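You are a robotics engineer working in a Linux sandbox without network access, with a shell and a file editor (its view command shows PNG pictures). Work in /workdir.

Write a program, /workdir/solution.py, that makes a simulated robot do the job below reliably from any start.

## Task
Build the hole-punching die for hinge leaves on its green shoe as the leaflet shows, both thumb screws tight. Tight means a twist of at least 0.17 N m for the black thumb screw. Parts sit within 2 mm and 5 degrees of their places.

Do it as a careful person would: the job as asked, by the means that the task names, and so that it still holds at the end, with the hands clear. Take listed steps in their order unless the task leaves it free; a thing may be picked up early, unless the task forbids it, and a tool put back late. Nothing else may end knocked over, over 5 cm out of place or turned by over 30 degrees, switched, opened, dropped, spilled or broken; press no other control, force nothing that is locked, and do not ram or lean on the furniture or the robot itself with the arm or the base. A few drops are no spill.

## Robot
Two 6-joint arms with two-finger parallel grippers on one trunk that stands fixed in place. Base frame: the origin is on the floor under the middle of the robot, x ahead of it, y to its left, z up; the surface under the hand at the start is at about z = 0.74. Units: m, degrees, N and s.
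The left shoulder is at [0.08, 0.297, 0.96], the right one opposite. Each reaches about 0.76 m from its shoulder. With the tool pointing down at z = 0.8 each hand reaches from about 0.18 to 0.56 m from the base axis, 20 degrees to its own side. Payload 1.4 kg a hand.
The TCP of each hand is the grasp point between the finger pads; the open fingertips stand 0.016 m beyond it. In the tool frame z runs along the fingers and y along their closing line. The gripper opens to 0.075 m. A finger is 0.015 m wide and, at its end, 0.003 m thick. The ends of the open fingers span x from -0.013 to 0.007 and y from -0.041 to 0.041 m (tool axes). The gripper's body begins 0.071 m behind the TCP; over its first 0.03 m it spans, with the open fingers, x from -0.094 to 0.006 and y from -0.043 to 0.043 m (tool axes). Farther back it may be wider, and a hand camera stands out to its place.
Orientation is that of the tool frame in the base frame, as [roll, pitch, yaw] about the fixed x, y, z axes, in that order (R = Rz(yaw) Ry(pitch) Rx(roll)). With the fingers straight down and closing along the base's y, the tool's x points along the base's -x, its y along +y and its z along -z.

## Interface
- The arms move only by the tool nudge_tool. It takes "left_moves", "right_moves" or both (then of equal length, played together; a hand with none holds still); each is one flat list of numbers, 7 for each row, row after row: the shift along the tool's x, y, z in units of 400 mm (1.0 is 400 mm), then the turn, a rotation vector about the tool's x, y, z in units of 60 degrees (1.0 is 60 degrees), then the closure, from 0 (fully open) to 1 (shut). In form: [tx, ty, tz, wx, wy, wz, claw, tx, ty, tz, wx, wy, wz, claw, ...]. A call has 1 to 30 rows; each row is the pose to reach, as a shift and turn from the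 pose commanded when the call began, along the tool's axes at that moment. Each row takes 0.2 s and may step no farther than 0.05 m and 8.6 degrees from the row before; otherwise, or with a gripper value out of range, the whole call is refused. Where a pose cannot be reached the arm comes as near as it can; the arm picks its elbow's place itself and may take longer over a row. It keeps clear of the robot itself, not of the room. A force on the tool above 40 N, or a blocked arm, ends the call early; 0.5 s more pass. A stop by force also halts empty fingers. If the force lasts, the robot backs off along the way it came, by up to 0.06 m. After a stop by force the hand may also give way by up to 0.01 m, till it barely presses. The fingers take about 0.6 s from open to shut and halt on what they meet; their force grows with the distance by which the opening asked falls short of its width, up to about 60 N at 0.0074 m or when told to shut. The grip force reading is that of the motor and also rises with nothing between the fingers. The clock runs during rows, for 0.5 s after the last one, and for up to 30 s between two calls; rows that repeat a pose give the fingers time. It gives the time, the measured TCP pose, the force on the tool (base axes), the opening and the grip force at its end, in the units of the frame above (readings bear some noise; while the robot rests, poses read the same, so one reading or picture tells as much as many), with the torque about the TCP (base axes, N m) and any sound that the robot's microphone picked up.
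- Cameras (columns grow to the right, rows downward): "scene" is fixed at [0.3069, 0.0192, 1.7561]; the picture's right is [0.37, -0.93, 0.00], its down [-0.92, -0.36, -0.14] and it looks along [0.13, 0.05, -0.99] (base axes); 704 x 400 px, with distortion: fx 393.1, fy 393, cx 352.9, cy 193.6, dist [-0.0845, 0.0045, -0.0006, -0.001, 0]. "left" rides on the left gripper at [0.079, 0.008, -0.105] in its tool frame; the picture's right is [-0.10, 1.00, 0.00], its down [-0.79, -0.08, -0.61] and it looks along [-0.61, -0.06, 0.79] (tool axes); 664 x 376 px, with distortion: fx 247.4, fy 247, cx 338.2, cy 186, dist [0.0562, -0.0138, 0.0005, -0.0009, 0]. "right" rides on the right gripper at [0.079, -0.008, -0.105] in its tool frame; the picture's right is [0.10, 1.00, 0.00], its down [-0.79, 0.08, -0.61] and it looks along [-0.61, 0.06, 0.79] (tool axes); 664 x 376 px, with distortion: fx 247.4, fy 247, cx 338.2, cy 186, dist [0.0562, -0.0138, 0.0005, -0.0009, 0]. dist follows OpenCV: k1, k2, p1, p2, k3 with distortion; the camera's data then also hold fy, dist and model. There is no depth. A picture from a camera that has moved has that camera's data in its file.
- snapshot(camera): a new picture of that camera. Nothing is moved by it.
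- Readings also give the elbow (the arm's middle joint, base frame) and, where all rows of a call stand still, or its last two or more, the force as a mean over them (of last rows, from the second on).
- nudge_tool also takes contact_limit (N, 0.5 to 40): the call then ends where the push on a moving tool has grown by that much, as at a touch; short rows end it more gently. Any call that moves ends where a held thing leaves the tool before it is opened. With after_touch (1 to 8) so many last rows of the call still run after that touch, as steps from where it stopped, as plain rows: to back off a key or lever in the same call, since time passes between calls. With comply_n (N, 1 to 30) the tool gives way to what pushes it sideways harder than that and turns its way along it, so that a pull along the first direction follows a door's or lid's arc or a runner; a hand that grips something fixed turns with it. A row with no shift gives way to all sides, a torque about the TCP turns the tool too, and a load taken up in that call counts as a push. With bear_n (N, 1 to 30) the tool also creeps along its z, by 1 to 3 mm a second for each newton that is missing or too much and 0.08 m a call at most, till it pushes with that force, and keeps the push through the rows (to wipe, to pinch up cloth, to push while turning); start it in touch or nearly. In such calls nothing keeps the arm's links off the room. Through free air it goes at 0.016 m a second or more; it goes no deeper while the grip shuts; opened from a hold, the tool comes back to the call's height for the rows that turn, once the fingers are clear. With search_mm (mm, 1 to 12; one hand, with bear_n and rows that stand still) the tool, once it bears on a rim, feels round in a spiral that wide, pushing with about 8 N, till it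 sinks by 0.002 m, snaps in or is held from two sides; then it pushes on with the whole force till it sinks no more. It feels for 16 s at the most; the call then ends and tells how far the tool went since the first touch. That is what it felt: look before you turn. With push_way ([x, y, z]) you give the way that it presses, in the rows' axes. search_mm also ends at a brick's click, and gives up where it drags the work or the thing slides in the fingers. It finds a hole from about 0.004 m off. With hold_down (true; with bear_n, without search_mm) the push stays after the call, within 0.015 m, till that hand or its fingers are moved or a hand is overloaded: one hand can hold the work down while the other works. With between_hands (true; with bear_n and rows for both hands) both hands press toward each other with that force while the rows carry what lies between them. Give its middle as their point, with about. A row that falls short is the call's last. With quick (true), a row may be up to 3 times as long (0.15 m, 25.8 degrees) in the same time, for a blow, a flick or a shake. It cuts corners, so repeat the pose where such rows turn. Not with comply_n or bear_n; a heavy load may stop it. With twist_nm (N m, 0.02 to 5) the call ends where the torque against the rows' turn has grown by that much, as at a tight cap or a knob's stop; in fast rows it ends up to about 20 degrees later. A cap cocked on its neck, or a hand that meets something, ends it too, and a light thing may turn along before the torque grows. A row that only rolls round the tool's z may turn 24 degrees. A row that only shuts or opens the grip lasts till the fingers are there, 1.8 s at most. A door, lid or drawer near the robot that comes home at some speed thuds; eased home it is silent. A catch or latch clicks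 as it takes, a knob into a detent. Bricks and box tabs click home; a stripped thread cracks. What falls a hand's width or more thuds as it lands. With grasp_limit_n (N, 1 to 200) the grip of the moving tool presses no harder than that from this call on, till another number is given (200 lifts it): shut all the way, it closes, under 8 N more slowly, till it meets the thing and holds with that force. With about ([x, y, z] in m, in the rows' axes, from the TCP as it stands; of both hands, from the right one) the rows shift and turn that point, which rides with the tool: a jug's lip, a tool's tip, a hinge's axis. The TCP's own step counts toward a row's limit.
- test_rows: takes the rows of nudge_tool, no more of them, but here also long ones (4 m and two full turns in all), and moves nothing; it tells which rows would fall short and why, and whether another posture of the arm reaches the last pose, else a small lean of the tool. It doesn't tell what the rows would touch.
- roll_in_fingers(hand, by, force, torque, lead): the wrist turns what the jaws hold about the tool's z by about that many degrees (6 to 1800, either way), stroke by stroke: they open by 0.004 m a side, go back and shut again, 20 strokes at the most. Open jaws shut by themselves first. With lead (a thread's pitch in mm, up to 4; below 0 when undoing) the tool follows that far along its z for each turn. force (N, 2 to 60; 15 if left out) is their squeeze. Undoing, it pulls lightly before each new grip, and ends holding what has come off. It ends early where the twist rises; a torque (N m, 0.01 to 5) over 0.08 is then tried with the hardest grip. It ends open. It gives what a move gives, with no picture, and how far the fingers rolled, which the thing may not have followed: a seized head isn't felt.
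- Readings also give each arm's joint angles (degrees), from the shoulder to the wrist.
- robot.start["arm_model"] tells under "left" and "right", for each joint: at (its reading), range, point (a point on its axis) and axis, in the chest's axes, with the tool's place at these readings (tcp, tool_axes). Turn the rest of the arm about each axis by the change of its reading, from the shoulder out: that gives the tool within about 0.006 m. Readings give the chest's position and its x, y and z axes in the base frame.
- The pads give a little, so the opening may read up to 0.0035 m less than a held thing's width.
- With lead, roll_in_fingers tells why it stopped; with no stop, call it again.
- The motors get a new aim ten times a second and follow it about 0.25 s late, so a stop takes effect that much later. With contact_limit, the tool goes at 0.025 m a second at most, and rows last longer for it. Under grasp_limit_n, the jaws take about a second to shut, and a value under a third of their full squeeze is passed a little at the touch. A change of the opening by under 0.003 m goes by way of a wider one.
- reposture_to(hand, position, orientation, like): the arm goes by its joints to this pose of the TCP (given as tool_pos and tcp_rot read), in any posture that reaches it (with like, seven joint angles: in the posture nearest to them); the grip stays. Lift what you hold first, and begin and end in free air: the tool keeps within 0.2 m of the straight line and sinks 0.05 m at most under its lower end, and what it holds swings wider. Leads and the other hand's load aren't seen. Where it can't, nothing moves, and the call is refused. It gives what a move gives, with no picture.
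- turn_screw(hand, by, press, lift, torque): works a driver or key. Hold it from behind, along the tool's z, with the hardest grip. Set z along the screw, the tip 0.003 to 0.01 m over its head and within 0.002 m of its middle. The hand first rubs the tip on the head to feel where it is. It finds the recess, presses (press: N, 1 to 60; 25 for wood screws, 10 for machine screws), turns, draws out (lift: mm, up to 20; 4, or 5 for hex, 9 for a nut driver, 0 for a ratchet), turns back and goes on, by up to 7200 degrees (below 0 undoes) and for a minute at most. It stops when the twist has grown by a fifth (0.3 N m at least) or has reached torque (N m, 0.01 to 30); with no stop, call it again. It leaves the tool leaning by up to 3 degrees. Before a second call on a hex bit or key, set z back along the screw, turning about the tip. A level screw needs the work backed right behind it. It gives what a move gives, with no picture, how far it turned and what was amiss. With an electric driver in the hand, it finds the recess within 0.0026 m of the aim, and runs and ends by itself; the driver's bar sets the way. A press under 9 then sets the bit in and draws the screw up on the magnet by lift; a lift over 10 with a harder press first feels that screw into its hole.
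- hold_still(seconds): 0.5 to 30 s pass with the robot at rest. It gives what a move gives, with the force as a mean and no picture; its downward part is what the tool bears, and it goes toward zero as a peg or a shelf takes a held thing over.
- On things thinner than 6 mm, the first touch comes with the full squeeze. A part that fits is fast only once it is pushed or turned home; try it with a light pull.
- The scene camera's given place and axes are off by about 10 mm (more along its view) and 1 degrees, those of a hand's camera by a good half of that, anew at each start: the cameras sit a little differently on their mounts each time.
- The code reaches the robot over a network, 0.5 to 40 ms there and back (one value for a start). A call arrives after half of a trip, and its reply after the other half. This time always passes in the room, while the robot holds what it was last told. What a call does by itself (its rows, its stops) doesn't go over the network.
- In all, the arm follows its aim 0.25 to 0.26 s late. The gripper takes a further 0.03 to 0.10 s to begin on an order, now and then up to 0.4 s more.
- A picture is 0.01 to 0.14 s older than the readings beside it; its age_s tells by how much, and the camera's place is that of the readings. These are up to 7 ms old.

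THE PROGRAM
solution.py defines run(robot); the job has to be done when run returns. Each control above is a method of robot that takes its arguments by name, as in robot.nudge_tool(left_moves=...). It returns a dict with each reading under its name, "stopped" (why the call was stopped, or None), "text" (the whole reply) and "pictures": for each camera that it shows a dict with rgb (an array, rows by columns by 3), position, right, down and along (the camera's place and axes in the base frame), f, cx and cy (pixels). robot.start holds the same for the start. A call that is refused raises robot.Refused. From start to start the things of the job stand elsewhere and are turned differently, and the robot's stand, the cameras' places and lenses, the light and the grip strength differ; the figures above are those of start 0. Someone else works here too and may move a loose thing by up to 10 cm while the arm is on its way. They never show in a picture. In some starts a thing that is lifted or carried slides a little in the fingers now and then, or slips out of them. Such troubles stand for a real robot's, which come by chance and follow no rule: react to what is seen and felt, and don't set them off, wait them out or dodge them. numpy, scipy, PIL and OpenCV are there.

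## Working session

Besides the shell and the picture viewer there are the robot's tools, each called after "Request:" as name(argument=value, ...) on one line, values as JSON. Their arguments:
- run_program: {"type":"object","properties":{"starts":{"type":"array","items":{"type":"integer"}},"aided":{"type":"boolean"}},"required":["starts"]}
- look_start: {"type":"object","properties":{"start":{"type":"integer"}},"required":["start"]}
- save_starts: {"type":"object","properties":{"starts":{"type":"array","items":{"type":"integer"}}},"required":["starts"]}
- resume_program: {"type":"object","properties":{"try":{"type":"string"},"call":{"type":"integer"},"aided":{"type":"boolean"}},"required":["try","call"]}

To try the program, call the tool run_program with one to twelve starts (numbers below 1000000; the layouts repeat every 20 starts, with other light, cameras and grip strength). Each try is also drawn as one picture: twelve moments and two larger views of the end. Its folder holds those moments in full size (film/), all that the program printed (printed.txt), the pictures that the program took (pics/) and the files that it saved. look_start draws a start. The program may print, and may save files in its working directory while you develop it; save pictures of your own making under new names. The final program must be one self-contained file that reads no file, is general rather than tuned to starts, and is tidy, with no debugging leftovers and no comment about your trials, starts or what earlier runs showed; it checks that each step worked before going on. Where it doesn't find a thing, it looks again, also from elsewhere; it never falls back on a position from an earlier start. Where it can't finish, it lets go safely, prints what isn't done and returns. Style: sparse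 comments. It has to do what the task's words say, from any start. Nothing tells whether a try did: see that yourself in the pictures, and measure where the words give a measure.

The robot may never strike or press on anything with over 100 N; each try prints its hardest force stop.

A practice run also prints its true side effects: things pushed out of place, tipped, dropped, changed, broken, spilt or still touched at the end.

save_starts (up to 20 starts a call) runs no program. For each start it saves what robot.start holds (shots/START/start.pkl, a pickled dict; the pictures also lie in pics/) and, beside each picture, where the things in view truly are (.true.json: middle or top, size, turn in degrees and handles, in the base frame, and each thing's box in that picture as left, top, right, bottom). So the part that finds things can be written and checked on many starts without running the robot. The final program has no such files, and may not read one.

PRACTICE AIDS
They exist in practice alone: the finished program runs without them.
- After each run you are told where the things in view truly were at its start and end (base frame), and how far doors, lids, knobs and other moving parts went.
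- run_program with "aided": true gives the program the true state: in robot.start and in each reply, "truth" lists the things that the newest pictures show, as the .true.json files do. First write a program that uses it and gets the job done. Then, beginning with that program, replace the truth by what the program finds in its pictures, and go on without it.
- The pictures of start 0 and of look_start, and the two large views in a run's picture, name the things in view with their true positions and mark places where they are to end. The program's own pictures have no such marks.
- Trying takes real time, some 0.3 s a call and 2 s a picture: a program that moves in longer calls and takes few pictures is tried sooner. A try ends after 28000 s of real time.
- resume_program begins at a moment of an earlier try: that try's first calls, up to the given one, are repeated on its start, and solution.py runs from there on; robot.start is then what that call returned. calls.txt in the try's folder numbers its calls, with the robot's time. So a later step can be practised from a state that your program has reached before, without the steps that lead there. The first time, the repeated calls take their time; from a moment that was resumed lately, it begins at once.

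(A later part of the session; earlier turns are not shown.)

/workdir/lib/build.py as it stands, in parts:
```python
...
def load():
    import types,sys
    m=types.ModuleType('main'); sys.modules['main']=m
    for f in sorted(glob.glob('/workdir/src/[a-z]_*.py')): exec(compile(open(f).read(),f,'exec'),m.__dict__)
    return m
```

```bash
cd /workdir && cat src/c_arm.py; grep -n "" runs/031_start80/out.txt | awk -F: '$0 ~ /screw/ {print}' | sed -n 1,60p | cut -c1-220
```

```text
# ---------------------------------------------------------------- arms

# The errors of an arm: of its joints (fixed, under its weight, under a load, backlash, scale, unruly), its base and its camera.
OFFSET, SAG, YIELD, PLAY, GAIN, DRIFT, BASE, MOUNT = (slice(6 * i, 6 * i + 6) for i in range(8))
DRIFT_SIGMA = np.array([.05, .05, .07, .1, .1, .1])
STIFFNESS = np.array([80, 80, 80, 10, 10, 10.]) * DEG
HAND_SOLIDS = [Solid(corners((-94, 8), (-48, 48), (-69, -150))), Solid(corners((66, 100), (-26, 26), (-95, -126))),
               Solid(corners((8, 70), (-16, 16), (-103, -121)))]
FULL_OPENING = .075
GRIP = 45
MOST_LEAD = .085
# A joint trails its command by friction, friction under load, an offset and sag under load.
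LEAD = np.array([[.42, 0, 0, 0], [.9, .06, -.1, 0], [.7, .04, -.2, 0], [.8, 0, -.1, 0], [.7, 0, 0, 0], [.62, 0, 0, 0]])
LEAD_SIGMA = np.array([[.1, 0, .05, 0], [.3, .04, .2, .04], [.2, .05, .2, .05], [.2, .1, .2, .2], [.15, .1, .1, .2], [.15, .1, .1, .2]])
LEAD_SCATTER = np.array([.06, .25, .2, .15, .15, .15])


class Trouble(Exception):
    pass


class State:
    """What the motors of one arm read."""

    def __init__(self, q, lag, opening, force):
        self.q, self.lag, self.opening, self.force = q, lag, opening, force


class Arm:
    def __init__(self, robot, world, name):
        self.robot, self.world, self.name = robot, world, name
        self.side = 1 if name == 'left' else -1
        self.errors = np.zeros(MOUNT.stop)
        self.errors[SAG] = [.05, .03, .03, .4, .4, .3]
        self.errors[YIELD] = [.05, .04, .03, .4, .5, .3]
        self.errors[PLAY] = [.14, .04, .02, .04, .1, .08]
        sigma = np.r_[[1, 1, 1.3, 1.8, 1.5, 1.5], [.02, .06, .15, .3, .3, .2], .2 * self.errors[YIELD],
                      [.03, .03, .03, .04, .04, .04], [.006] * 6, DRIFT_SIGMA, [.003] * 6, [.006] * 3, [.008] * 3]
        self.slot = world.add_states(np.diag(sigma ** 2))
        world.arms.append(self)
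        along = unit(np.array([-.6094, -.0597 * self.side, .7906]))
        down = unit(cross(along, np.array([-.0975 * self.side, .9952, 0])))
        self.mount = np.array([.079, .0076 * self.side, -.1045]), np.c_[cross(down, along), down, along]
        self.lead = LEAD.copy()
        self.lead_covariance = [np.diag(sigma ** 2) for sigma in LEAD_SIGMA]
        self.trim = np.zeros(3)
        self.adrift = True
        self.held = None
        self.claw = 0.
        self.state = None
        self.read(robot.start)
        self.command = self.state.q.copy()

    # What is known about the pose

    def read(self, reply, force=np.zeros(3), via=None):
        q = np.delete(reply[self.name + '_joint angles'], 2)
        p, R, points, axes = forward(self.side, q)
        read_R = Rotation.from_euler('xyz', reply[self.name + '_tcp_rot'], degrees=True).as_matrix()
        weight = 1 / np.array([1e-4] * 3 + [1e-3] * 3)
        J = jacobian(p, points, axes) * weight[:, None]
        miss = np.r_[reply[self.name + '_tool_pos'] - p, rotvec(read_R @ R.T)] * weight
        q = q + np.linalg.solve(J.T @ J + np.eye(6) / .04 ** 2, J.T @ miss)
        lag = np.zeros(6) if self.state is None else self.lag_at(q, via)
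        if self.state is not None:
            self.wander(q - self.state.q)
        self.state = State(q, lag, reply[self.name + '_grip_width'], force + self.weight())
        self.twist = reply[self.name + '_torque'][2]
        self.felt = np.array(reply.get(self.name + '_mean force', reply[self.name + '_wrist_force']))  # DEV

    def weight(self):
        return -9.8 * UP * (self.held.shape.mass if self.held else 0)

    def lag_at(self, q, via):
        """Where each joint stands in its backlash, from -1 to 1, once it has gone to q, last turning back at via."""
        lag, before = self.state.lag, self.state.q
        for after in (q,) if via is None else (via, q):
            lag, before = np.clip(lag + (after - before) / np.maximum(self.errors[PLAY], .03), -1, 1), after
        return lag

    def wander(self, step):
        """Lets the part of the joint errors that follows no rule change with the way gone."""
        if abs(step).max() < .01:
            return
        kept = np.exp(-norm(step) / 25 - .02)
        k = slice(self.slot.start + DRIFT.start, self.slot.start + DRIFT.stop)
        P = self.world.P
        P[k] *= kept
        P[:, k] *= kept
        P[k, k] += np.diag(DRIFT_SIGMA ** 2 * (1 - kept ** 2))
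        self.errors[DRIFT] *= kept

    def correct(self, change):
        self.errors += change[self.slot]

    def error_terms(self, state):
        p, R, points, axes = forward(self.side, state.q)
        own, load = gravity_torque(R, points, axes), (cross(p - points, state.force) * axes).sum(1)
        return np.array([np.ones(6), own, load, -state.lag, state.q - [0, 60, 80, 20, 90, 0], np.ones(6)])

    def joint_errors(self, terms):
        return (self.errors[:DRIFT.stop].reshape(-1, 6) * terms).sum(0)

    def base(self):
        R = rot(self.errors[BASE][3:])
        return self.errors[BASE][:3] + self.shoulder - R @ self.shoulder, R

    @property
    def shoulder(self):
        return np.array([.06, .3 * self.side, .96])

    def tool(self, state=None):
        """True pose of the tool, and its twist for a change of the filter's state."""
        state = state or self.state
        if not hasattr(state, 'terms'):
            state.terms = self.error_terms(state)
        p, R, points, axes = forward(self.side, state.q + self.joint_errors(state.terms))
        A = np.zeros((6, len(self.world.P)))
        own = A[:, self.slot]
        own[:, :DRIFT.stop] = np.tile(jacobian(p, points, axes), len(state.terms)) * state.terms.ravel()
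        own[:, BASE] = lever(p - self.shoulder)
        shift, turn = self.base()
        return turn @ p + shift, turn @ R, A

    def camera_in_tool(self):
        return self.mount[0] + self.errors[MOUNT][:3], rot(self.errors[MOUNT][3:]) @ self.mount[1]

    def camera(self, state=None):
        p, R, A = self.tool(state)
        cp, cR = self.camera_in_tool()
        A = lever(R @ cp) @ A
        A[:, self.slot][:, MOUNT] = twice(R)
        return p + R @ cp, R @ cR, A

    def solids(self, state=None, whole=True):
        state = state or self.state
        p, R, _ = self.tool(state)
        fingers = [(solid, p + R[:, 1] * sign * state.opening / 2, R) for sign in (1, -1) for solid in FINGER_SOLIDS[sign]]
        return fingers + [(solid, p, R) for solid in HAND_SOLIDS if whole]

    def angles(self, p, R):
        """Roughly the readings for a pose or for a stack of poses; nan where it is out of reach."""
        shift, turn = self.base()
        return inverse(self.side, (p - shift) @ turn, turn.T @ R) - self.errors[OFFSET]

    def joints_for(self, p, R, before=None):
        """The readings at which the tool truly has this pose."""
        rough, before = self.angles(p, R), before or self.state
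        if np.isnan(rough).any():
            raise Trouble('a pose is out of reach')
        free = rough + self.errors[OFFSET] - self.joint_errors(self.error_terms(State(rough, before.lag, 0, self.weight())))
        lag = np.where(abs(free - before.q) > .03, np.sign(free - before.q), before.lag)
        return State(free + self.errors[PLAY] * (lag - before.lag), lag, before.opening, self.weight())

    def look(self):
        return View(self.robot.snapshot(camera=self.name)['pictures'][self.name], self)

    def calibrate_mount(self, views):
        """Finds how the camera sits on the hand from the fingers' outline in the mean of some pictures."""
        view = views[-1]
        mean = View({'rgb': np.mean([v.rgb for v in views], 0).astype(np.uint8), 'f': view.focal[0], 'fy': view.focal[1],
                     'cx': view.centre[0], 'cy': view.centre[1], 'dist': view.dist}, self)
        mean.state = view.state
        lines = []
        for sign in (1, -1):
            V = (FINGER_OUTLINE + [0, view.state.opening / MM / 2, 0]) * [1, sign, 1]
            lines += [segment(V[i], V[i + 1], 2.5) for i in (0, 1, 2, 4, 5, 6)]
        lines, known, fits = np.vstack(lines) * MM, self.errors[MOUNT].copy(), []
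        for shift in np.vstack([np.zeros(3), corners(*[(-6 * MM, 6 * MM)] * 3)]):
            self.errors[MOUNT] = known + np.r_[shift, 0, 0, 0]
            for _ in range(3):
                mean.locate()
                outline = Outline(mean, None, self.tool(view.state), lines, np.zeros(len(lines), bool))
                outline.prepare()
                change, learnt = self.world.align([outline])
                self.errors[MOUNT] += change[self.slot][MOUNT]
            fits.append((outline.fit, self.errors[MOUNT].copy(), learnt))
        dev('print', 'mount', [fit[0] for fit in fits], max(fits, key=lambda fit: fit[0])[1][:3] / MM)  # DEV
        _, self.errors[MOUNT], learnt = max(fits, key=lambda fit: fit[0])
        self.world.P -= (learnt + learnt.T) / 2

    # Motion

    def distance(self, a, b):
        return norm(forward(self.side, a)[0] - forward(self.side, b)[0])

    def moves(self, rows):
        p0, R0 = forward(self.side, self.command)[:2]
        poses = [forward(self.side, q)[:2] for q in rows]
        return {self.name + '_moves': [float(x) for p, R in poses
                                       for x in (*(R0.T @ (p - p0) / .4), *(rotvec(R0.T @ R) / DEG / 60), self.claw)]}

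    def send(self, commands, force=np.zeros(3), via=None, **options):
        """Plays joint commands as rows, cut into steps that the tool accepts."""
        rows, before = [], self.command
        last = forward(self.side, before)[:2]
        for q in commands:
            p, R = forward(self.side, q)[:2]
            count = int(max(norm(p - last[0]) / .045, norm(rotvec(last[1].T @ R)) / DEG / 7.8)) + 1
            rows += [before + (q - before) * (k + 1) / count for k in range(count)]
            before, last = q, (p, R)
        for i in range(0, len(rows), 30):
            reply = self.robot.nudge_tool(**self.moves(rows[i:i + 30]), **options)
            self.command = rows[i:i + 30][-1]
            self.read(reply, force, via if i + 30 >= len(rows) else None)
            if reply['stopped'] or 'out of reach' in reply['text']:
                self.adrift = True
                if reply['stopped'] or norm(forward(self.side, self.command)[0] - reply[self.name + '_tool_pos']) > 6 * MM:
                    self.command = self.rest(self.state.q)
                    raise Trouble(reply['stopped'] or 'the arm fell short')
        return reply

    def reposture(self, q):
        """Goes to joint readings by an absolute order, after which the commanded pose is known again."""
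        p, R = forward(self.side, q)[:2]
        orientation = Rotation.from_matrix(R).as_euler('xyz', degrees=True)
        self.read(self.robot.reposture_to(hand=self.name, position=p.tolist(), orientation=orientation.tolist(),
                                          like=np.insert(q, 2, 0).tolist()))
        self.command, self.adrift = q, False

    def allows(self, path):
        """Whether the robot's own body leaves room for these joint readings."""
        try:
            return "robot's body" not in self.robot.test_rows(**self.moves(path))['text']
        except self.robot.Refused:
            return True

    def give(self, q, force):
        """By how much the joints yield to a force on the tool."""
        p, _, points, axes = forward(self.side, q)
        return (cross(p - points, force) * axes).sum(1) / STIFFNESS

    def lead_terms(self, q, way):
        _, R, points, axes = forward(self.side, q)
        torque = gravity_torque(R, points, axes)
        return np.c_[way, way * abs(torque), np.ones(6), torque]

    def rest(self, q, way=np.zeros(6)):
        """The command under which the joints come to q, going this way against their friction."""
        return q + (self.lead_terms(q, way) * self.lead).sum(1) - self.give(q, self.weight())

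    def learn_lead(self, command, stretch):
        q, way = self.state.q, np.sign(stretch)
        terms, miss = self.lead_terms(q, way), command - self.rest(q, way)
        for j in np.flatnonzero((abs(stretch) > 1) & (abs(miss) < 1.5)):
            spread = self.lead_covariance[j] @ terms[j]
            gain = spread / (terms[j] @ spread + LEAD_SCATTER[j] ** 2)
            self.lead[j] += gain * miss[j]
            self.lead_covariance[j] -= np.outer(gain, spread)

    def learn_trim(self, miss):
        """Takes in by how much (shift and yaw) a landing fell short of its aim."""
        most = np.array([2.5 * MM, 2.5 * MM, 1.2 * DEG])
        self.trim = np.clip(self.trim + .4 * np.clip(miss, -most, most), -1.5 * most, 1.5 * most)

    def leading(self, path, push=0.):
        """Commands that take the joints through a path while the tool pushes down, and each joint's last stretch."""
        commands, stretch, before = [], np.zeros(6), self.state.q
        for q in path:
            step = (q - before) * (abs(q - before) > .03)
            stretch, before = step + stretch * (step * stretch >= 0), before + step
            commands.append(self.rest(q, np.sign(stretch)) - self.give(q, push * UP))
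        return commands, stretch

    def turning_point(self, path, stretch):
        return np.where(abs(stretch) > .5, path[-1] - stretch, self.state.q)

    def follow(self, path, hold=3, trim=0.):
        """Goes through joint readings and eases the motors there. Returns by how much the joints fell short."""
        commands, stretch = self.leading(path)
        commands = [c + trim for c in commands]
        self.send(commands + commands[-1:] * hold + [self.rest(path[-1])], via=self.turning_point(path, stretch))
        if not self.adrift and self.distance(path[-1], self.state.q) > .02:
            self.ease()
            raise Trouble('the hand has met something')
        if hold >= 2:
            self.learn_lead(commands[-1], stretch)
        return path[-1] - self.state.q

    def line(self, *legs, state=None):
        """Joint readings along straight legs, each given by the true pose at its end and the length of its steps."""
        state = state or self.state
        p0, R0, _ = self.tool(state)
        path = []
        for p, R, step in legs:
            w = rotvec(R0.T @ R)
            count = int(max(norm(p - p0) / step, norm(w) / DEG / 6)) + 1
            for t in (np.arange(count) + 1) / count:
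                state = self.joints_for(p0 + (p - p0) * t, R0 @ rot(w * t), state)
                path.append(state.q)
            p0, R0 = p, R
        return path

    def approach(self, p, R):
        """Joint readings that come down on a pose, each joint from the same side every time, so that its friction repeats."""
        tip, _, points, axes = forward(self.side, self.joints_for(p, R).q)
        J = jacobian(tip, points, axes)[:3]
        step = np.array([.9, 2, 2, 0, 0, 1.8])
        step[3:5] = np.linalg.lstsq(J[:2, 3:5], -J[:2] @ step, rcond=.2)[0]
        step[3:5] = np.copysign(abs(step[3:5]).clip(1, 6), step[3:5])
        q = self.joints_for(p, R, State(self.joints_for(p, R).q - step, -np.sign(step), 0, self.weight())).q
        descent = [np.clip(q - step * t, JOINT_LOW, JOINT_HIGH) for t in (1, 1, *np.linspace(1, 0, 7))]
        return self.line((p + 12 * MM * UP, R, .012)) + descent

    def bear(self, path, push=0.):
        """Goes through joint readings toward something, and stays against it."""
        commands, stretch = self.leading(path, push)
        self.send(commands + commands[-1:] * 2, push * UP, self.turning_point(path, stretch))

    def press(self, more):
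        """Pushes down harder by so many N, as far as the command may lead the soft joints."""
        change = -self.give(self.state.q, UP)
        more = np.clip((MOST_LEAD - self.distance(self.command, self.state.q)) / self.distance(self.command + change, self.command), 0, more)
        self.send([self.command + change * more * t for t in (.35, .7, 1, 1, 1)], self.state.force - self.weight() + more * UP)

    def sway(self, push):
        """Keeps pushing down and leans round in a circle, so that a part slides down a chamfer in spite of friction."""
        middle = self.rest(self.state.q) - self.give(self.state.q, push * UP)
        forces = yawed(np.arange(14) * 60)[..., 0] * np.interp(np.arange(14), (0, 4, 10, 13), (1, 2.5, 3, 0))[:, None]
        self.send([middle + self.give(self.state.q, force) for force in forces] + [middle] * 2, push * UP)

    def ease(self):
        self.send([(self.command + self.rest(self.state.q)) / 2] + [self.rest(self.state.q)] * 2)

    def spans(self, body):
        return -4 * MM < self.state.opening - body.shape.width < (2 if body.shape.round else 18) * MM

    def set_opening(self, opening):
        self.claw = float(np.clip(1 - opening / FULL_OPENING, 0, 1))

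    def grip(self, opening, force=GRIP):
        self.set_opening(opening)
        self.send([self.command] * 2, grasp_limit_n=force)
21:  42   tried screw [ 0.333  0.311  0.762] 0.79 0.70 True
23:  42   tried screw [ 0.355  0.171  0.761] 0.41 0.65 True
28:  42  found screw [0.355 0.171 0.741] lean 0.9 0.69
30:  42  found screw [0.333 0.31  0.743] lean 0.7 0.71
355: 844 TAKE screw [0.333 0.31  0.741] lean 0.2 arm 0 cost 2.15 0.19 tilt 15.22
356: 850    look [0.78] screw [0.333 0.311 0.741] lean 0.3
358: 853    look [0.76] screw [0.333 0.311 0.741] lean 0.3
372: 896    look [0.80 0.69] screw [0.499 0.07  0.818] lean 1.0
374:[checkpoint screw at 46 mm: call 545 t=895.5 cpu=115]
375: 896 TAKE screw [0.355 0.171 0.741] lean 0.3 arm 0 cost 2.72 0.42 tilt 22.73
376: 902    look [0.82] screw [0.354 0.171 0.741] lean 0.3
378: 906    look [0.71] screw [0.354 0.171 0.741] lean 0.4
381: 910 TROUBLE  the screw is not where it should be
382: 910 SEEK [screw] [ 0.358  0.172  0.750] 4
383: 944   tried screw [ 0.355  0.172  0.760] 0.15 0.75 True
384: 944  found screw [0.355 0.172 0.741] lean 0.1 0.75
385: 944 TAKE screw [0.355 0.172 0.74 ] lean 0.0 arm 0 cost 3.19 0.51 tilt 22.50
386: 957    look [0.84] screw [0.356 0.172 0.74 ] lean 0.3
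388: 961    look [0.76] screw [0.355 0.172 0.741] lean 0.4
399: 995    look [0.80 0.74] screw [ 0.499 -0.023  0.818] lean 0.9
401:[checkpoint screw at -46 mm: call 596 t=995.1 cpu=126]
403:1000    look [0.80] screw [0.499 0.069 0.818] lean 1.5
405:1018    look [0.29] screw [0.5   0.068 0.819] lean 1.1
406:1018    look [0.33] screw [0.497 0.077 0.817] lean 2.2
407:1022 TROUBLE  the fingers missed the screw
409:1026    look [0.34] screw [0.495 0.078 0.818] lean 2.1
418:1050    look [0.40] screw [0.498 0.077 0.819] lean 1.5
427:1074    look [0.36] screw [0.498 0.078 0.82 ] lean 1.6
429:1093    look [0.19] screw [0.498 0.077 0.82 ] lean 1.6
430:1093    look [0.32] screw [0.497 0.077 0.817] lean 2.0
431:1096 TROUBLE  the fingers missed the screw
433:1100    look [0.28] screw [0.497 0.077 0.817] lean 2.4
434:1100    look [0.30] screw [0.494 0.075 0.816] lean 3.7
435:1102 TROUBLE  the screw is not where it should be
436:[checkpoint screw at 46 mm: call 647 t=1102.4 cpu=133]
437:1132 DROPPED IN? screw [0.499 0.068 0.817] lean 0.6 0.22
438:1132 SEEK [screw] [ 0.492  0.076  0.750] 4
439:1173 SEEK [screw] [ 0.470  0.000  0.740] 2
440:1194 SEEK [screw] [ 0.470  0.210  0.740] 2
441:1212 SEEK [screw] [ 0.660  0.000  0.740] 2
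442:1232 SEEK [screw] [ 0.660  0.210  0.740] 2
443:1244 SEEK [screw] [ 0.270  0.000  0.740] 2
444:1272 SEEK [screw] [ 0.270  0.210  0.740] 2
445:1294 SEEK [screw] [ 0.470 -0.210  0.740] 2
446:1310 SEEK [screw] [ 0.660 -0.210  0.740] 2
447:1322 SEEK [screw] [ 0.470  0.420  0.740] 2
448:1334 SEEK [screw] [ 0.270 -0.210  0.740] 2
449:1359 SEEK [screw] [ 0.660  0.420  0.740] 2
450:1375 SEEK [screw] [ 0.270  0.420  0.740] 2
451:1389 SEEK [screw] [ 0.470 -0.420  0.740] 2
452:1403 SEEK [screw] [ 0.660 -0.420  0.740] 2
453:1416 SEEK [screw] [ 0.270 -0.420  0.740] 2
454:1430 SEEK [screw] [ 0.527  0.065  0.837] 3
455:1465   tried screw [ 0.527  0.065  0.838] 12.19 0.46 True
456:1465  found screw [0.529 0.065 0.819] lean 9.3 0.50
457:1465 TAKE screw [0.529 0.065 0.819] lean 9.3 arm 0 cost 2.51 0.55 tilt 24.23
458:1474    look [0.76] screw [0.528 0.065 0.819] lean 9.1
461:1482    look [0.62] screw [0.528 0.065 0.819] lean 8.5
478:1528 TROUBLE  the screw does not go in
489:1572    look [0.76 0.73] screw [0.429 0.366 0.748] lean 1.8
```

```bash
cd /workdir && cat lib/dbg.py; cat w/tr.py; sed -n 395,436p runs/031_start80/out.txt | cut -c1-200; ls runs/031_start80
```

```text
import os; os.environ['OMP_NUM_THREADS']='1'; os.environ['OPENBLAS_NUM_THREADS']='1'
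import pickle,time,numpy as np,cv2,build
cv2.setNumThreads(1)
M=build.load()
from main import *
np.set_printoptions(precision=3,suppress=True,linewidth=170)
NAMES={'guide pillar':'pillar','dowel':'dowel','red die spring':'spring','black die plate':'die plate','gold die bush':'bush','hole punch':'punch','silver punch plate':'punch plate','blue top plate':'top plate','black thumb screw':'screw'}
def grid(ims,n,name='/workdir/w/a.png',s=1):
    ims=[np.ascontiguousarray(i) for i in ims]
    ims=[np.dstack([i]*3) if i.ndim==2 else i for i in ims]
    h=max(i.shape[0] for i in ims); w=max(i.shape[1] for i in ims)
    ims=[np.pad(i,((0,h-i.shape[0]),(0,w-i.shape[1]),(0,0))) for i in ims]
    while len(ims)%n: ims.append(np.zeros_like(ims[0]))
    g=np.vstack([np.hstack(ims[i:i+n]) for i in range(0,len(ims),n)])
    if s!=1: g=cv2.resize(g,None,fx=s,fy=s,interpolation=cv2.INTER_CUBIC if s>1 else cv2.INTER_AREA)
    cv2.imwrite(name,g[...,::-1])
def overlay(v,s=2,at=None,half=(80,60),dots=True,gain=1):
    im=cv2.resize(np.clip(v.rgb*float(gain),0,255).astype(np.uint8),None,fx=s,fy=s,interpolation=cv2.INTER_CUBIC)
    for o in v.outlines.values() if dots else []:
        v0=(v.p,v.R); 
        for u in (o.uv+o.shift@o.twist+.5)*s-.5: cv2.circle(im,(int(u[0]*16),int(u[1]*16)),10,(255,0,255) if o.fit>.2 else (255,255,0),-1,cv2.LINE_AA,4)
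    if at is not None:
        u=(v.project(at) if len(at)==3 else np.array(at)); u=np.clip(u,half,v.size-half).astype(int)
        im=im[(u[1]-half[1])*s:(u[1]+half[1])*s,(u[0]-half[0])*s:(u[0]+half[0])*s]
    return im
class Log:
    def __init__(s,robot):
        s.r=robot; s.log=[('start',{},robot.start)]; s.start=robot.start; s.Refused=robot.Refused; s.truth=robot.start.get('truth')
    def __getattr__(s,n):
        if n.startswith('__'): raise AttributeError(n)
        def f(**k):
            r=getattr(s.r,n)(**k); s.log.append((n,k,r)); s.truth=r.get('truth') or s.truth; return r
        return f
    def note(s,**k): s.log.append(('note',k,{}))
    def save(s): pickle.dump(s.log,open('log.pkl','wb'))
def seed(world,truth):
    pil=min([t['centre'] for t in truth if t['name']=='guide pillar'],key=lambda c:c[1]); sh=np.array([pil[0]-.03,pil[1]-.295,.762])
    shoe=world.add('shoe',sh,EYE,.01,.01)
    world.add('rack',sh+[-.02,.28,0],EYE,3,.3); world.add('tray',sh+[-.055,-.26,-.004],EYE,4,.3)
    for t in truth:
        k=NAMES.get(t['name'])
        if not k or t['tilt']>3: continue
        R=yawed(t['yaw']+90) if 'plate' in k else EYE
        world.add(k,np.array(t['centre'])-UP*SHAPES[k].height/2,R,.5,[.2,.2,.6] if t['tilt']==0 else 2)
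    return shoe
import hashlib,traceback
Log.__getstate__=lambda s:{}
def key(r): return hashlib.md5(repr((round(r['t'],1),r['left_joint angles'],r['right_joint angles'])).encode()).hexdigest()[:10]
def checkpoint(robot,obj,label=''):
    r=robot.hold_still(seconds=.5); n=sum(x[0] not in('note','start') for x in robot.log)+getattr(robot,'base',0)
    pickle.dump((n,obj),open(f'ck_{n}.pkl','wb')); print(f'[checkpoint {label}: call {n} t={r["t"]} cpu={time.process_time():.0f}]')
def restore(robot):
    robot.base=0
    if robot.start['t']==0: return None
    f='/workdir/runs/%s/ck_%s.pkl'%tuple(open('/workdir/resume.txt').read().split())
    robot.base,obj=pickle.load(open(f,'rb')); w=obj if isinstance(obj,World) else obj.world
    for a in w.arms: a.robot=robot; q=a.state.q; a.read(robot.start); print('resume diff',a.state.q-q)
    if hasattr(obj,'robot'): obj.robot=robot
    for b in w.bodies: b.shape=SHAPES[b.kind]
    return obj
def keep(robot,v,tag=''):
    robot.note(view=dict(tag=tag,rgb=v.rgb,p=v.p,R=v.R,focal=v.focal,centre=v.centre,dist=v.dist,side=v.arm.name,tool=v.arm.tool(v.state)[:2],
        bodies=[(b.kind,)+b.pose()[:2] for b in v.arm.world.bodies],dots=[(o.body.kind,o.fit,o.uv+o.shift@o.twist) for o in v.outlines.values()]))
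def kept(run):
    out=[]
    for n,k,r in pickle.load(open(f'/workdir/runs/{run}/log.pkl','rb')):
        if n=='note' and 'view' in k:
            v=View.__new__(View); v.__dict__.update(k['view']); v.size=np.array(v.rgb.shape[1::-1]); v.cache={}; out.append(v)
    return out
def show(v,s=2,at=None,half=(80,60),dots=True,gain=1):
    im=cv2.resize(np.clip(v.rgb*float(gain),0,255).astype(np.uint8),None,fx=s,fy=s,interpolation=cv2.INTER_CUBIC)
    for k,f,uv in v.dots if dots else []:
        for u in (uv+.5)*s-.5: cv2.circle(im,(int(u[0]*16),int(u[1]*16)),9,(255,0,255) if f>.2 else (255,255,0),-1,cv2.LINE_AA,4)
    if at is not None:
        u=(v.project(np.array(at)) if len(at)==3 else np.array(at)); u=np.clip(u,half,v.size-half).astype(int)
        im=np.ascontiguousarray(im[(u[1]-half[1])*s:(u[1]+half[1])*s,(u[0]-half[0])*s:(u[0]+half[0])*s])
    cv2.putText(im,v.tag,(3,14),0,.45,(255,255,0),1,cv2.LINE_AA)
    return im

class Quiet:
    """send prints to out.txt so that the tool reply stays short"""
    def __enter__(s):
        import sys; s.old=sys.stdout; sys.stdout=open('out.txt','w',buffering=1)
    def __exit__(s,*a):
        import sys; sys.stdout.close(); sys.stdout=s.old

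def replay_survey(run):
    log=pickle.load(open(f'/workdir/runs/{run}/log.pkl','rb'))
    class Rb: start=log[0][2]
    w=World(); A={n:Arm(Rb,w,n) for n in ('left','right')}; V={n:[] for n in A}
    for n,k,r in log[1:]:
        if n=='nudge_tool':
            for s in A:
                if s+'_moves' in k: A[s].read(r)
        if n=='snapshot' and k['camera'] in A and len(V[k['camera']])<6: V[k['camera']].append(View(r['pictures'][k['camera']],A[k['camera']]))
    T={}
    for n,k,r in log:
        for t in r.get('truth') or []: T[t['name'],tuple(np.round(t['centre'],2))]=t
    return w,V,list(T.values())
def dev(*a): pass
M.dev=dev

STATE={'robot':None,'last':''}
def fmt(x):
    if isinstance(x,Body):
        return inhand(x) if x.holder else '%s %s lean %.1f'%(x.kind,x.p.round(4),lean(x.R[:,2]))
    if isinstance(x,np.ndarray): return np.array2string(x,precision=3 if abs(x).max()<1 and abs(x).max()>.3 and len(x)==3 and x[2]>.7 else 1,floatmode='fixed',sign=' ')
    if isinstance(x,(float,np.floating)): return '%.2f'%x
    if isinstance(x,list): return '['+' '.join(map(fmt,x))+']'
    return str(x)
def inhand(b):
    P=b.world.P[b.slot,b.slot]; return 'foot %s axis %s sd %s'%((b.p*1000).round(1),np.degrees(np.arctan2(-b.R[:2,2],-b.R[2,2])).round(1),np.sqrt(np.diag(P))[:3].round(4)*1000)
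def now(robot): return next(r['t'] for n,k,r in robot.log[::-1] if 't' in r)
def dev(what,*a):
    robot=STATE['robot']
    if robot is None: return
    if what=='print':
        STATE['last']=' '.join(map(fmt,a)); print('%4.0f'%now(robot),STATE['last'])
    elif what=='views':
        for v in a[0]: keep(robot,v,'%d %s t%.0f'%(sum(n=='note' and 'view' in k for n,k,r in robot.log),v.arm.name[0],now(robot)))
        if a[1]: dev('print','   look',[v.share(a[1]) if a[1] in v.outlines else -1. for v in a[0]],a[1])
    elif what=='checkpoint': checkpoint(robot,*a)
    else: robot.note(**{what:a})
M.dev=dev
def slim(r): return {k:v for k,v in r.items() if k!='pictures'}
Log.save=lambda s: pickle.dump([(n,k,slim(r)) for n,k,r in s.log],open('log.pkl','wb'))
def dev_run(robot,after=None):
    robot=Log(robot); STATE['robot']=robot
    with Quiet():
        try:
            job=restore(robot) or Job(robot)
            (after or Job.build)(job)
        except Exception: traceback.print_exc(file=sys.stdout)
        print('END t=%.0f cpu=%.0f'%(now(robot),time.process_time()))
    robot.save()
import sys
def dev_run(robot):
    robot=Log(robot); STATE['robot']=robot; t0=time.time()
    with Quiet():
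        try: M.run(robot)
        except Exception: traceback.print_exc(file=sys.stdout)
        print('END t=%.0f cpu=%.0f real=%.0f'%(now(robot),time.process_time(),time.time()-t0))
    robot.save()
def checkpoint(robot,obj,label=''):
    n=sum(x[0] not in('note','start') for x in robot.log)
    pickle.dump((n,obj),open(f'ck_{n}.pkl','wb')); print(f'[checkpoint {label}: call {n} t={now(robot)} cpu={time.process_time():.0f}]')

NUM={}
class Cap(BaseException): pass
class Log:
    def __init__(s,robot):
        s.r=robot; s.log=[('start',{},slim(robot.start))]; s.start=robot.start; s.Refused=robot.Refused; s.truth=robot.start.get('truth'); s.n=0; s.cap=CAP; s.shots=0
    def __getattr__(s,n):
        if n.startswith('__'): raise AttributeError(n)
        def f(**k):
            r=getattr(s.r,n)(**k); s.n+=1; s.log.append((n,k,slim(r))); s.truth=r.get('truth') or s.truth
            for c,p in (r.get('pictures') or {}).items(): NUM[id(p['rgb'])]=s.shots; s.log[-1][2]['shot']=s.shots; s.log[-1][2]['lens']={k:v for k,v in p.items() if k!='rgb'}; s.shots+=1
            if r.get('t',0)>s.cap: s.cap=1e9; raise Cap()
            return r
        return f
    def note(s,**k): s.log.append(('note',k,{}))
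    def save(s): pickle.dump(s.log,open('log.pkl','wb'))
    def __getstate__(s): return {}
CAP=3300
def keep(robot,v,tag=''):
    robot.note(view=dict(tag=tag,call=NUM.get(id(v.rgb)),p=v.p,R=v.R,focal=v.focal,centre=v.centre,dist=v.dist,side=v.arm.name,tool=v.arm.tool(v.state)[:2],
        bodies=[(b.kind,)+b.pose()[:2] for b in v.arm.world.bodies],dots=[(o.body.kind,o.fit,(o.uv+o.shift@o.twist).astype(np.float32)) for o in v.outlines.values()]))
class Kept(View):
    @property
    def rgb(s): return s.__dict__['rgb'] if 'rgb' in s.__dict__ else cv2.imread('/workdir/runs/%s/pics/%03d_%s.png'%(s.run,s.call,s.side))[...,::-1].copy()
def kept(run):
    out=[]
    for n,k,r in pickle.load(open(f'/workdir/runs/{run}/log.pkl','rb')):
        if n=='note' and 'view' in k:
            v=Kept.__new__(Kept); v.__dict__.update(k['view']); v.run=run; v.size=np.array([664,376]); v.cache={}; out.append(v)
    return out
def checkpoint(robot,obj,label=''):
    g,obj.grasps=obj.grasps,None
    pickle.dump((robot.n,obj),open(f'ck_{robot.n}.pkl','wb')); obj.grasps=g; print(f'[checkpoint {label}: call {robot.n} t={now(robot)} cpu={time.process_time():.0f}]')
def verdict(robot,first):
    pil=min([t['centre'] for t in first if t['name']=='guide pillar'],key=lambda c:c[1]); sh=np.array([pil[0]-.03,pil[1]-.295,.762]); o=[]
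    for t in robot.snapshot(camera='scene').get('truth') or []:
        k=NAMES.get(t['name'],t['name']); c=(np.array(t['centre'])-sh)/MM
        st=[s for s in STEPS if s[0]==k]
        if st: c-=[0,min(st[0][1],key=lambda y:abs(y-c[1])),(51 if k=='screw' else st[0][2])+SHAPES[k].height/2/MM]
        o.append('%s(%.0f,%.0f,%.0f%s)'%(k[:2]+'P'*('plate' in k),*c,',t%d'%t['tilt'] if t['tilt']>1 else ''))
    print('TRUTH',' '.join(o).replace('-0','0'))
def dev_run(robot,main=None):
    import resource
    robot=Log(robot); STATE['robot']=robot; t0=time.time(); first=robot.truth
    with Quiet():
        try: (main or M.run)(robot)
        except Cap: print('Stopped: CAP')
        except Exception: traceback.print_exc(file=sys.stdout)
        if first: verdict(robot,first)
        print('END t=%.0f cpu=%.0f real=%.0f mem=%.0f'%(now(robot),time.process_time(),time.time()-t0,resource.getrusage(0).ru_maxrss/1e3))
    robot.save()
import functools,glob
@functools.lru_cache(64)
def picfiles(run): return [f for f in sorted(glob.glob(f'/workdir/runs/{run}/pics/*.png'),key=lambda f:int(os.path.basename(f).split('_')[0])) if not os.path.basename(f).startswith('000')]
def picture(run,k): return cv2.imread(picfiles(run)[k])[...,::-1].copy()
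Kept.rgb=property(lambda s:s.__dict__['rgb'] if 'rgb' in s.__dict__ else picture(s.run,s.call))
_dev=dev
def dev(what,*a):
    if what=='tried':
        if a[-1] or a[-2]>.36: _dev('print','  tried',*a)
    else: _dev(what,*a)
M.dev=dev
# python w/tr.py RUN t0 t1 : calls with readings
import sys,pickle; sys.path.insert(0,'/workdir/lib')
import numpy as np
log=pickle.load(open(f'/workdir/runs/{sys.argv[1]}/log.pkl','rb')); a,b=map(float,sys.argv[2:4])
for n,k,r in log:
    if 't' in r and a<=r['t']<=b and n!='snapshot':
        s='left' if 'left_moves' in k or k.get('hand')=='left' else 'right'
        rows=np.array(k.get(s+'_moves',[])).reshape(-1,7)
        print('%.1f'%r['t'],n,s[0],len(rows),(rows[-1,:3]*400).round(0) if len(rows) else '',r[s+'_tool_pos'],r[s+'_tcp_rot'],r[s+'_wrist_force'],r[s+'_grip_width'],r['stopped'] or '', r['text'][:200].split('\n')[0] if len(sys.argv)>4 else '')
 988    pressed [-2.4 -1.0  0.0] 15.76 [-0.9  0.9  2.0]
 991    pushed [ 0.5  1.3  0.3] [ 2.7 -3.1  7.9]
 992    look [0.75 -1.00] foot [ 9.3 -0.  32.5] axis [21.7 -0.3] sd [0.5 0.2 0.4]
 992    seen [ 0.7  0.1  0.0] 15.23
 995    look [0.80 0.74] screw [ 0.499 -0.023  0.818] lean 0.9
 995    left at [-0.1  0.3 -0.1] 0.94
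[checkpoint screw at -46 mm: call 596 t=995.1 cpu=126]
 995 SWING 0 7.54 12 15.00
1000    look [0.80] screw [0.499 0.069 0.818] lean 1.5
1004    lower [ 0.5  0.3  0.2]
1018    look [0.29] screw [0.5   0.068 0.819] lean 1.1
1018    look [0.33] screw [0.497 0.077 0.817] lean 2.2
1022 TROUBLE  the fingers missed the screw
1022 SWING 0 8.56 12 15.00
1026    look [0.34] screw [0.495 0.078 0.818] lean 2.1
1029    lower [ 0.1  1.8  9.4]
1032    lower [ 2.5 -0.7  9.2]
1036    lower [ 0.8 -2.7  7.4]
1039    lower [-0.2 -2.7  7.6]
1042    lower [ 0.5 -1.8  7.8]
1045    lower [ 1.9 -2.4  7.9]
1047 TROUBLE  the hand does not get down to the part
1047 SWING 0 9.81 12 15.00
1050    look [0.40] screw [0.498 0.077 0.819] lean 1.5
1054    lower [ 1.4  0.9  9.7]
1057    lower [-0.7 -1.4  8.2]
1060    lower [ 1.1 -1.5  9.2]
1063    lower [-0.1 -2.2  8.7]
1066    lower [ 0.2 -2.0  8.6]
1069    lower [ 0.4 -2.0  8.7]
1071 TROUBLE  the hand does not get down to the part
1071 SWING 0 10.47 12 15.00
1074    look [0.36] screw [0.498 0.078 0.82 ] lean 1.6
1078    lower [ 1.0 -0.2  0.6]
1093    look [0.19] screw [0.498 0.077 0.82 ] lean 1.6
1093    look [0.32] screw [0.497 0.077 0.817] lean 2.0
1096 TROUBLE  the fingers missed the screw
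1096 SWING 0 10.57 12 15.00
1100    look [0.28] screw [0.497 0.077 0.817] lean 2.4
1100    look [0.30] screw [0.494 0.075 0.816] lean 3.7
1102 TROUBLE  the screw is not where it should be
[checkpoint screw at 46 mm: call 647 t=1102.4 cpu=133]
calls.txt
ck_118.pkl
ck_155.pkl
ck_187.pkl
ck_219.pkl
ck_245.pkl
ck_277.pkl
ck_28.pkl
ck_304.pkl
ck_335.pkl
ck_395.pkl
ck_421.pkl
ck_451.pkl
ck_483.pkl
ck_513.pkl
ck_545.pkl
ck_57.pkl
ck_596.pkl
ck_647.pkl
ck_91.pkl
film.png
log.pkl
out.txt
printed.txt
solution.py
```

```bash
cd /workdir && cat > w/tru.py <<'E'
# python w/tru.py RUN t0 t1 [names]: truth changes
import sys,pickle; import numpy as np
log=pickle.load(open(f'/workdir/runs/{sys.argv[1]}/log.pkl','rb')); a,b=map(float,sys.argv[2:4]); names=sys.argv[4:]
last=None
for n,k,r in log:
    if 't' in r and a<=r['t']<=b and r.get('truth'):
        s=' '.join('%s%s t%s y%s'%(t['name'].split()[-2][:3]+t['name'].split()[-1][:3] if ' ' in t['name'] else t['name'],np.round(np.array(t['centre'])*1000).astype(int).tolist(),t['tilt'],t['yaw']) for t in r['truth'] if not names or any(x in t['name'] for x in names))
        if s!=last: print('%.1f'%r['t'],n[:5],s)
        last=s
E
python w/tru.py 031_start80 990 1105 screw top pillar 'punch plate' shoe
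```

```text
990.6 nudge guipil[505, -46, 791] t1 y-146.0 guipil[503, 98, 808] t1 y-101.0 punpla[503, 26, 813] t0 y-90.0 toppla[503, 26, 825] t0 y-90.0 thuscr[503, 72, 837] t0 y-8.0 thuscr[504, -20, 837] t0 y123.0
993.2 nudge guipil[505, -47, 791] t0 y-146.0 guipil[503, 97, 808] t1 y-101.0 punpla[503, 26, 813] t0 y-90.0 toppla[503, 25, 825] t0 y-90.0 thuscr[503, 72, 837] t0 y-8.0 thuscr[504, -20, 837] t0 y123.0
1003.6 nudge guipil[505, -47, 791] t0 y-146.0 guipil[503, 97, 808] t2 y-101.0 punpla[503, 26, 813] t0 y-90.0 toppla[504, 25, 825] t0 y-90.0 thuscr[503, 72, 837] t0 y-8.0 thuscr[504, -20, 837] t0 y123.0
1005.7 nudge guipil[505, -47, 791] t1 y-146.0 guipil[505, 98, 808] t4 y-100.0 punpla[505, 26, 813] t2 y-90.0 toppla[506, 25, 826] t2 y-90.0 thuscr[506, 72, 838] t2 y-8.0 thuscr[506, -20, 838] t2 y123.0
1007.9 nudge guipil[505, -47, 791] t0 y-146.0 guipil[504, 98, 808] t2 y-96.0 punpla[504, 26, 813] t0 y-90.0 toppla[504, 25, 826] t0 y-90.0 thuscr[504, 72, 837] t0 y-8.0 thuscr[504, -20, 837] t0 y123.0
1010.0 nudge guipil[505, -46, 791] t1 y-150.0 guipil[515, 98, 809] t7 y-105.0 punpla[511, 26, 814] t3 y-94.0 toppla[511, 26, 826] t3 y-95.0 thuscr[514, 71, 839] t8 y-7.0 thuscr[509, -20, 838] t3 y119.0
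1012.2 nudge guipil[503, -47, 791] t3 y-154.0 guipil[534, 93, 809] t5 y-116.0 punpla[519, 23, 814] t2 y-103.0 toppla[518, 24, 826] t2 y-104.0 thuscr[526, 67, 839] t17 y-3.0 thuscr[508, -22, 838] t2 y110.0
1018.4 nudge guipil[504, -48, 791] t2 y-154.0 guipil[532, 92, 808] t2 y-120.0 punpla[518, 22, 813] t0 y-102.0 toppla[518, 23, 826] t0 y-102.0 thuscr[527, 67, 837] t0 y2.0 thuscr[509, -23, 837] t0 y111.0
1021.4 nudge guipil[504, -48, 791] t2 y-154.0 guipil[532, 92, 808] t2 y-120.0 punpla[518, 22, 813] t0 y-102.0 toppla[518, 23, 825] t0 y-102.0 thuscr[527, 67, 837] t0 y-28.0 thuscr[509, -23, 837] t0 y111.0
1022.5 nudge guipil[504, -48, 791] t2 y-154.0 guipil[532, 92, 808] t2 y-120.0 punpla[518, 22, 813] t0 y-102.0 toppla[518, 23, 825] t0 y-102.0 thuscr[527, 67, 837] t0 y-26.0 thuscr[509, -23, 837] t0 y111.0
1032.5 nudge guipil[504, -48, 791] t2 y-154.0 guipil[532, 92, 808] t2 y-120.0 punpla[518, 22, 813] t0 y-102.0 toppla[518, 22, 825] t0 y-102.0 thuscr[528, 67, 837] t0 y-26.0 thuscr[509, -23, 837] t0 y111.0
1035.7 nudge guipil[504, -48, 791] t1 y-154.0 guipil[533, 92, 808] t2 y-120.0 punpla[518, 22, 813] t0 y-102.0 toppla[518, 22, 826] t0 y-102.0 thuscr[528, 67, 837] t0 y-26.0 thuscr[509, -23, 837] t0 y111.0
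1038.8 nudge guipil[504, -48, 791] t2 y-154.0 guipil[532, 92, 808] t2 y-120.0 punpla[518, 22, 813] t0 y-102.0 toppla[518, 22, 825] t0 y-102.0 thuscr[528, 67, 837] t0 y-25.0 thuscr[509, -23, 837] t0 y111.0
1042.0 nudge guipil[504, -48, 791] t1 y-154.0 guipil[533, 92, 808] t2 y-120.0 punpla[518, 22, 813] t0 y-102.0 toppla[518, 22, 826] t0 y-102.0 thuscr[528, 67, 837] t0 y-25.0 thuscr[509, -23, 837] t0 y111.0
1045.1 nudge guipil[505, -48, 791] t1 y-154.0 guipil[533, 92, 808] t2 y-120.0 punpla[519, 22, 813] t1 y-102.0 toppla[519, 22, 826] t1 y-102.0 thuscr[529, 67, 838] t1 y-23.0 thuscr[510, -23, 838] t1 y111.0
1046.8 nudge guipil[504, -48, 791] t2 y-154.0 guipil[533, 92, 808] t2 y-120.0 punpla[518, 22, 813] t0 y-102.0 toppla[518, 22, 825] t0 y-102.0 thuscr[528, 67, 837] t0 y-23.0 thuscr[509, -23, 837] t0 y111.0
1059.8 nudge guipil[504, -48, 791] t1 y-154.0 guipil[533, 92, 808] t2 y-120.0 punpla[518, 22, 813] t0 y-102.0 toppla[518, 22, 825] t0 y-102.0 thuscr[528, 67, 837] t0 y-23.0 thuscr[509, -23, 837] t0 y111.0
1063.0 nudge guipil[504, -48, 791] t1 y-154.0 guipil[533, 92, 808] t2 y-120.0 punpla[519, 22, 813] t0 y-102.0 toppla[518, 22, 826] t0 y-102.0 thuscr[528, 67, 837] t0 y-23.0 thuscr[509, -23, 837] t0 y111.0
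1066.2 nudge guipil[504, -48, 791] t1 y-154.0 guipil[533, 92, 808] t2 y-120.0 punpla[519, 22, 813] t0 y-102.0 toppla[518, 22, 826] t0 y-102.0 thuscr[528, 67, 838] t0 y-23.0 thuscr[510, -23, 838] t0 y111.0
1069.4 nudge guipil[504, -48, 791] t1 y-154.0 guipil[533, 92, 808] t2 y-120.0 punpla[518, 22, 813] t0 y-102.0 toppla[518, 22, 825] t0 y-102.0 thuscr[528, 67, 837] t0 y-23.0 thuscr[509, -23, 837] t0 y111.0
1092.6 nudge guipil[504, -48, 791] t2 y-154.0 guipil[533, 92, 808] t2 y-120.0 punpla[518, 22, 813] t0 y-102.0 toppla[518, 22, 825] t0 y-102.0 thuscr[528, 67, 837] t0 y-23.0 thuscr[509, -23, 837] t0 y111.0
1095.2 nudge guipil[504, -48, 791] t1 y-154.0 guipil[533, 92, 808] t2 y-120.0 punpla[518, 22, 813] t0 y-102.0 toppla[518, 22, 825] t0 y-102.0 thuscr[528, 67, 837] t0 y-35.0 thuscr[509, -23, 837] t0 y111.0
1096.4 nudge guipil[504, -48, 791] t1 y-154.0 guipil[533, 92, 808] t2 y-120.0 punpla[518, 22, 813] t0 y-102.0 toppla[518, 22, 825] t0 y-102.0 thuscr[528, 67, 837] t0 y-30.0 thuscr[509, -23, 837] t0 y111.0
```

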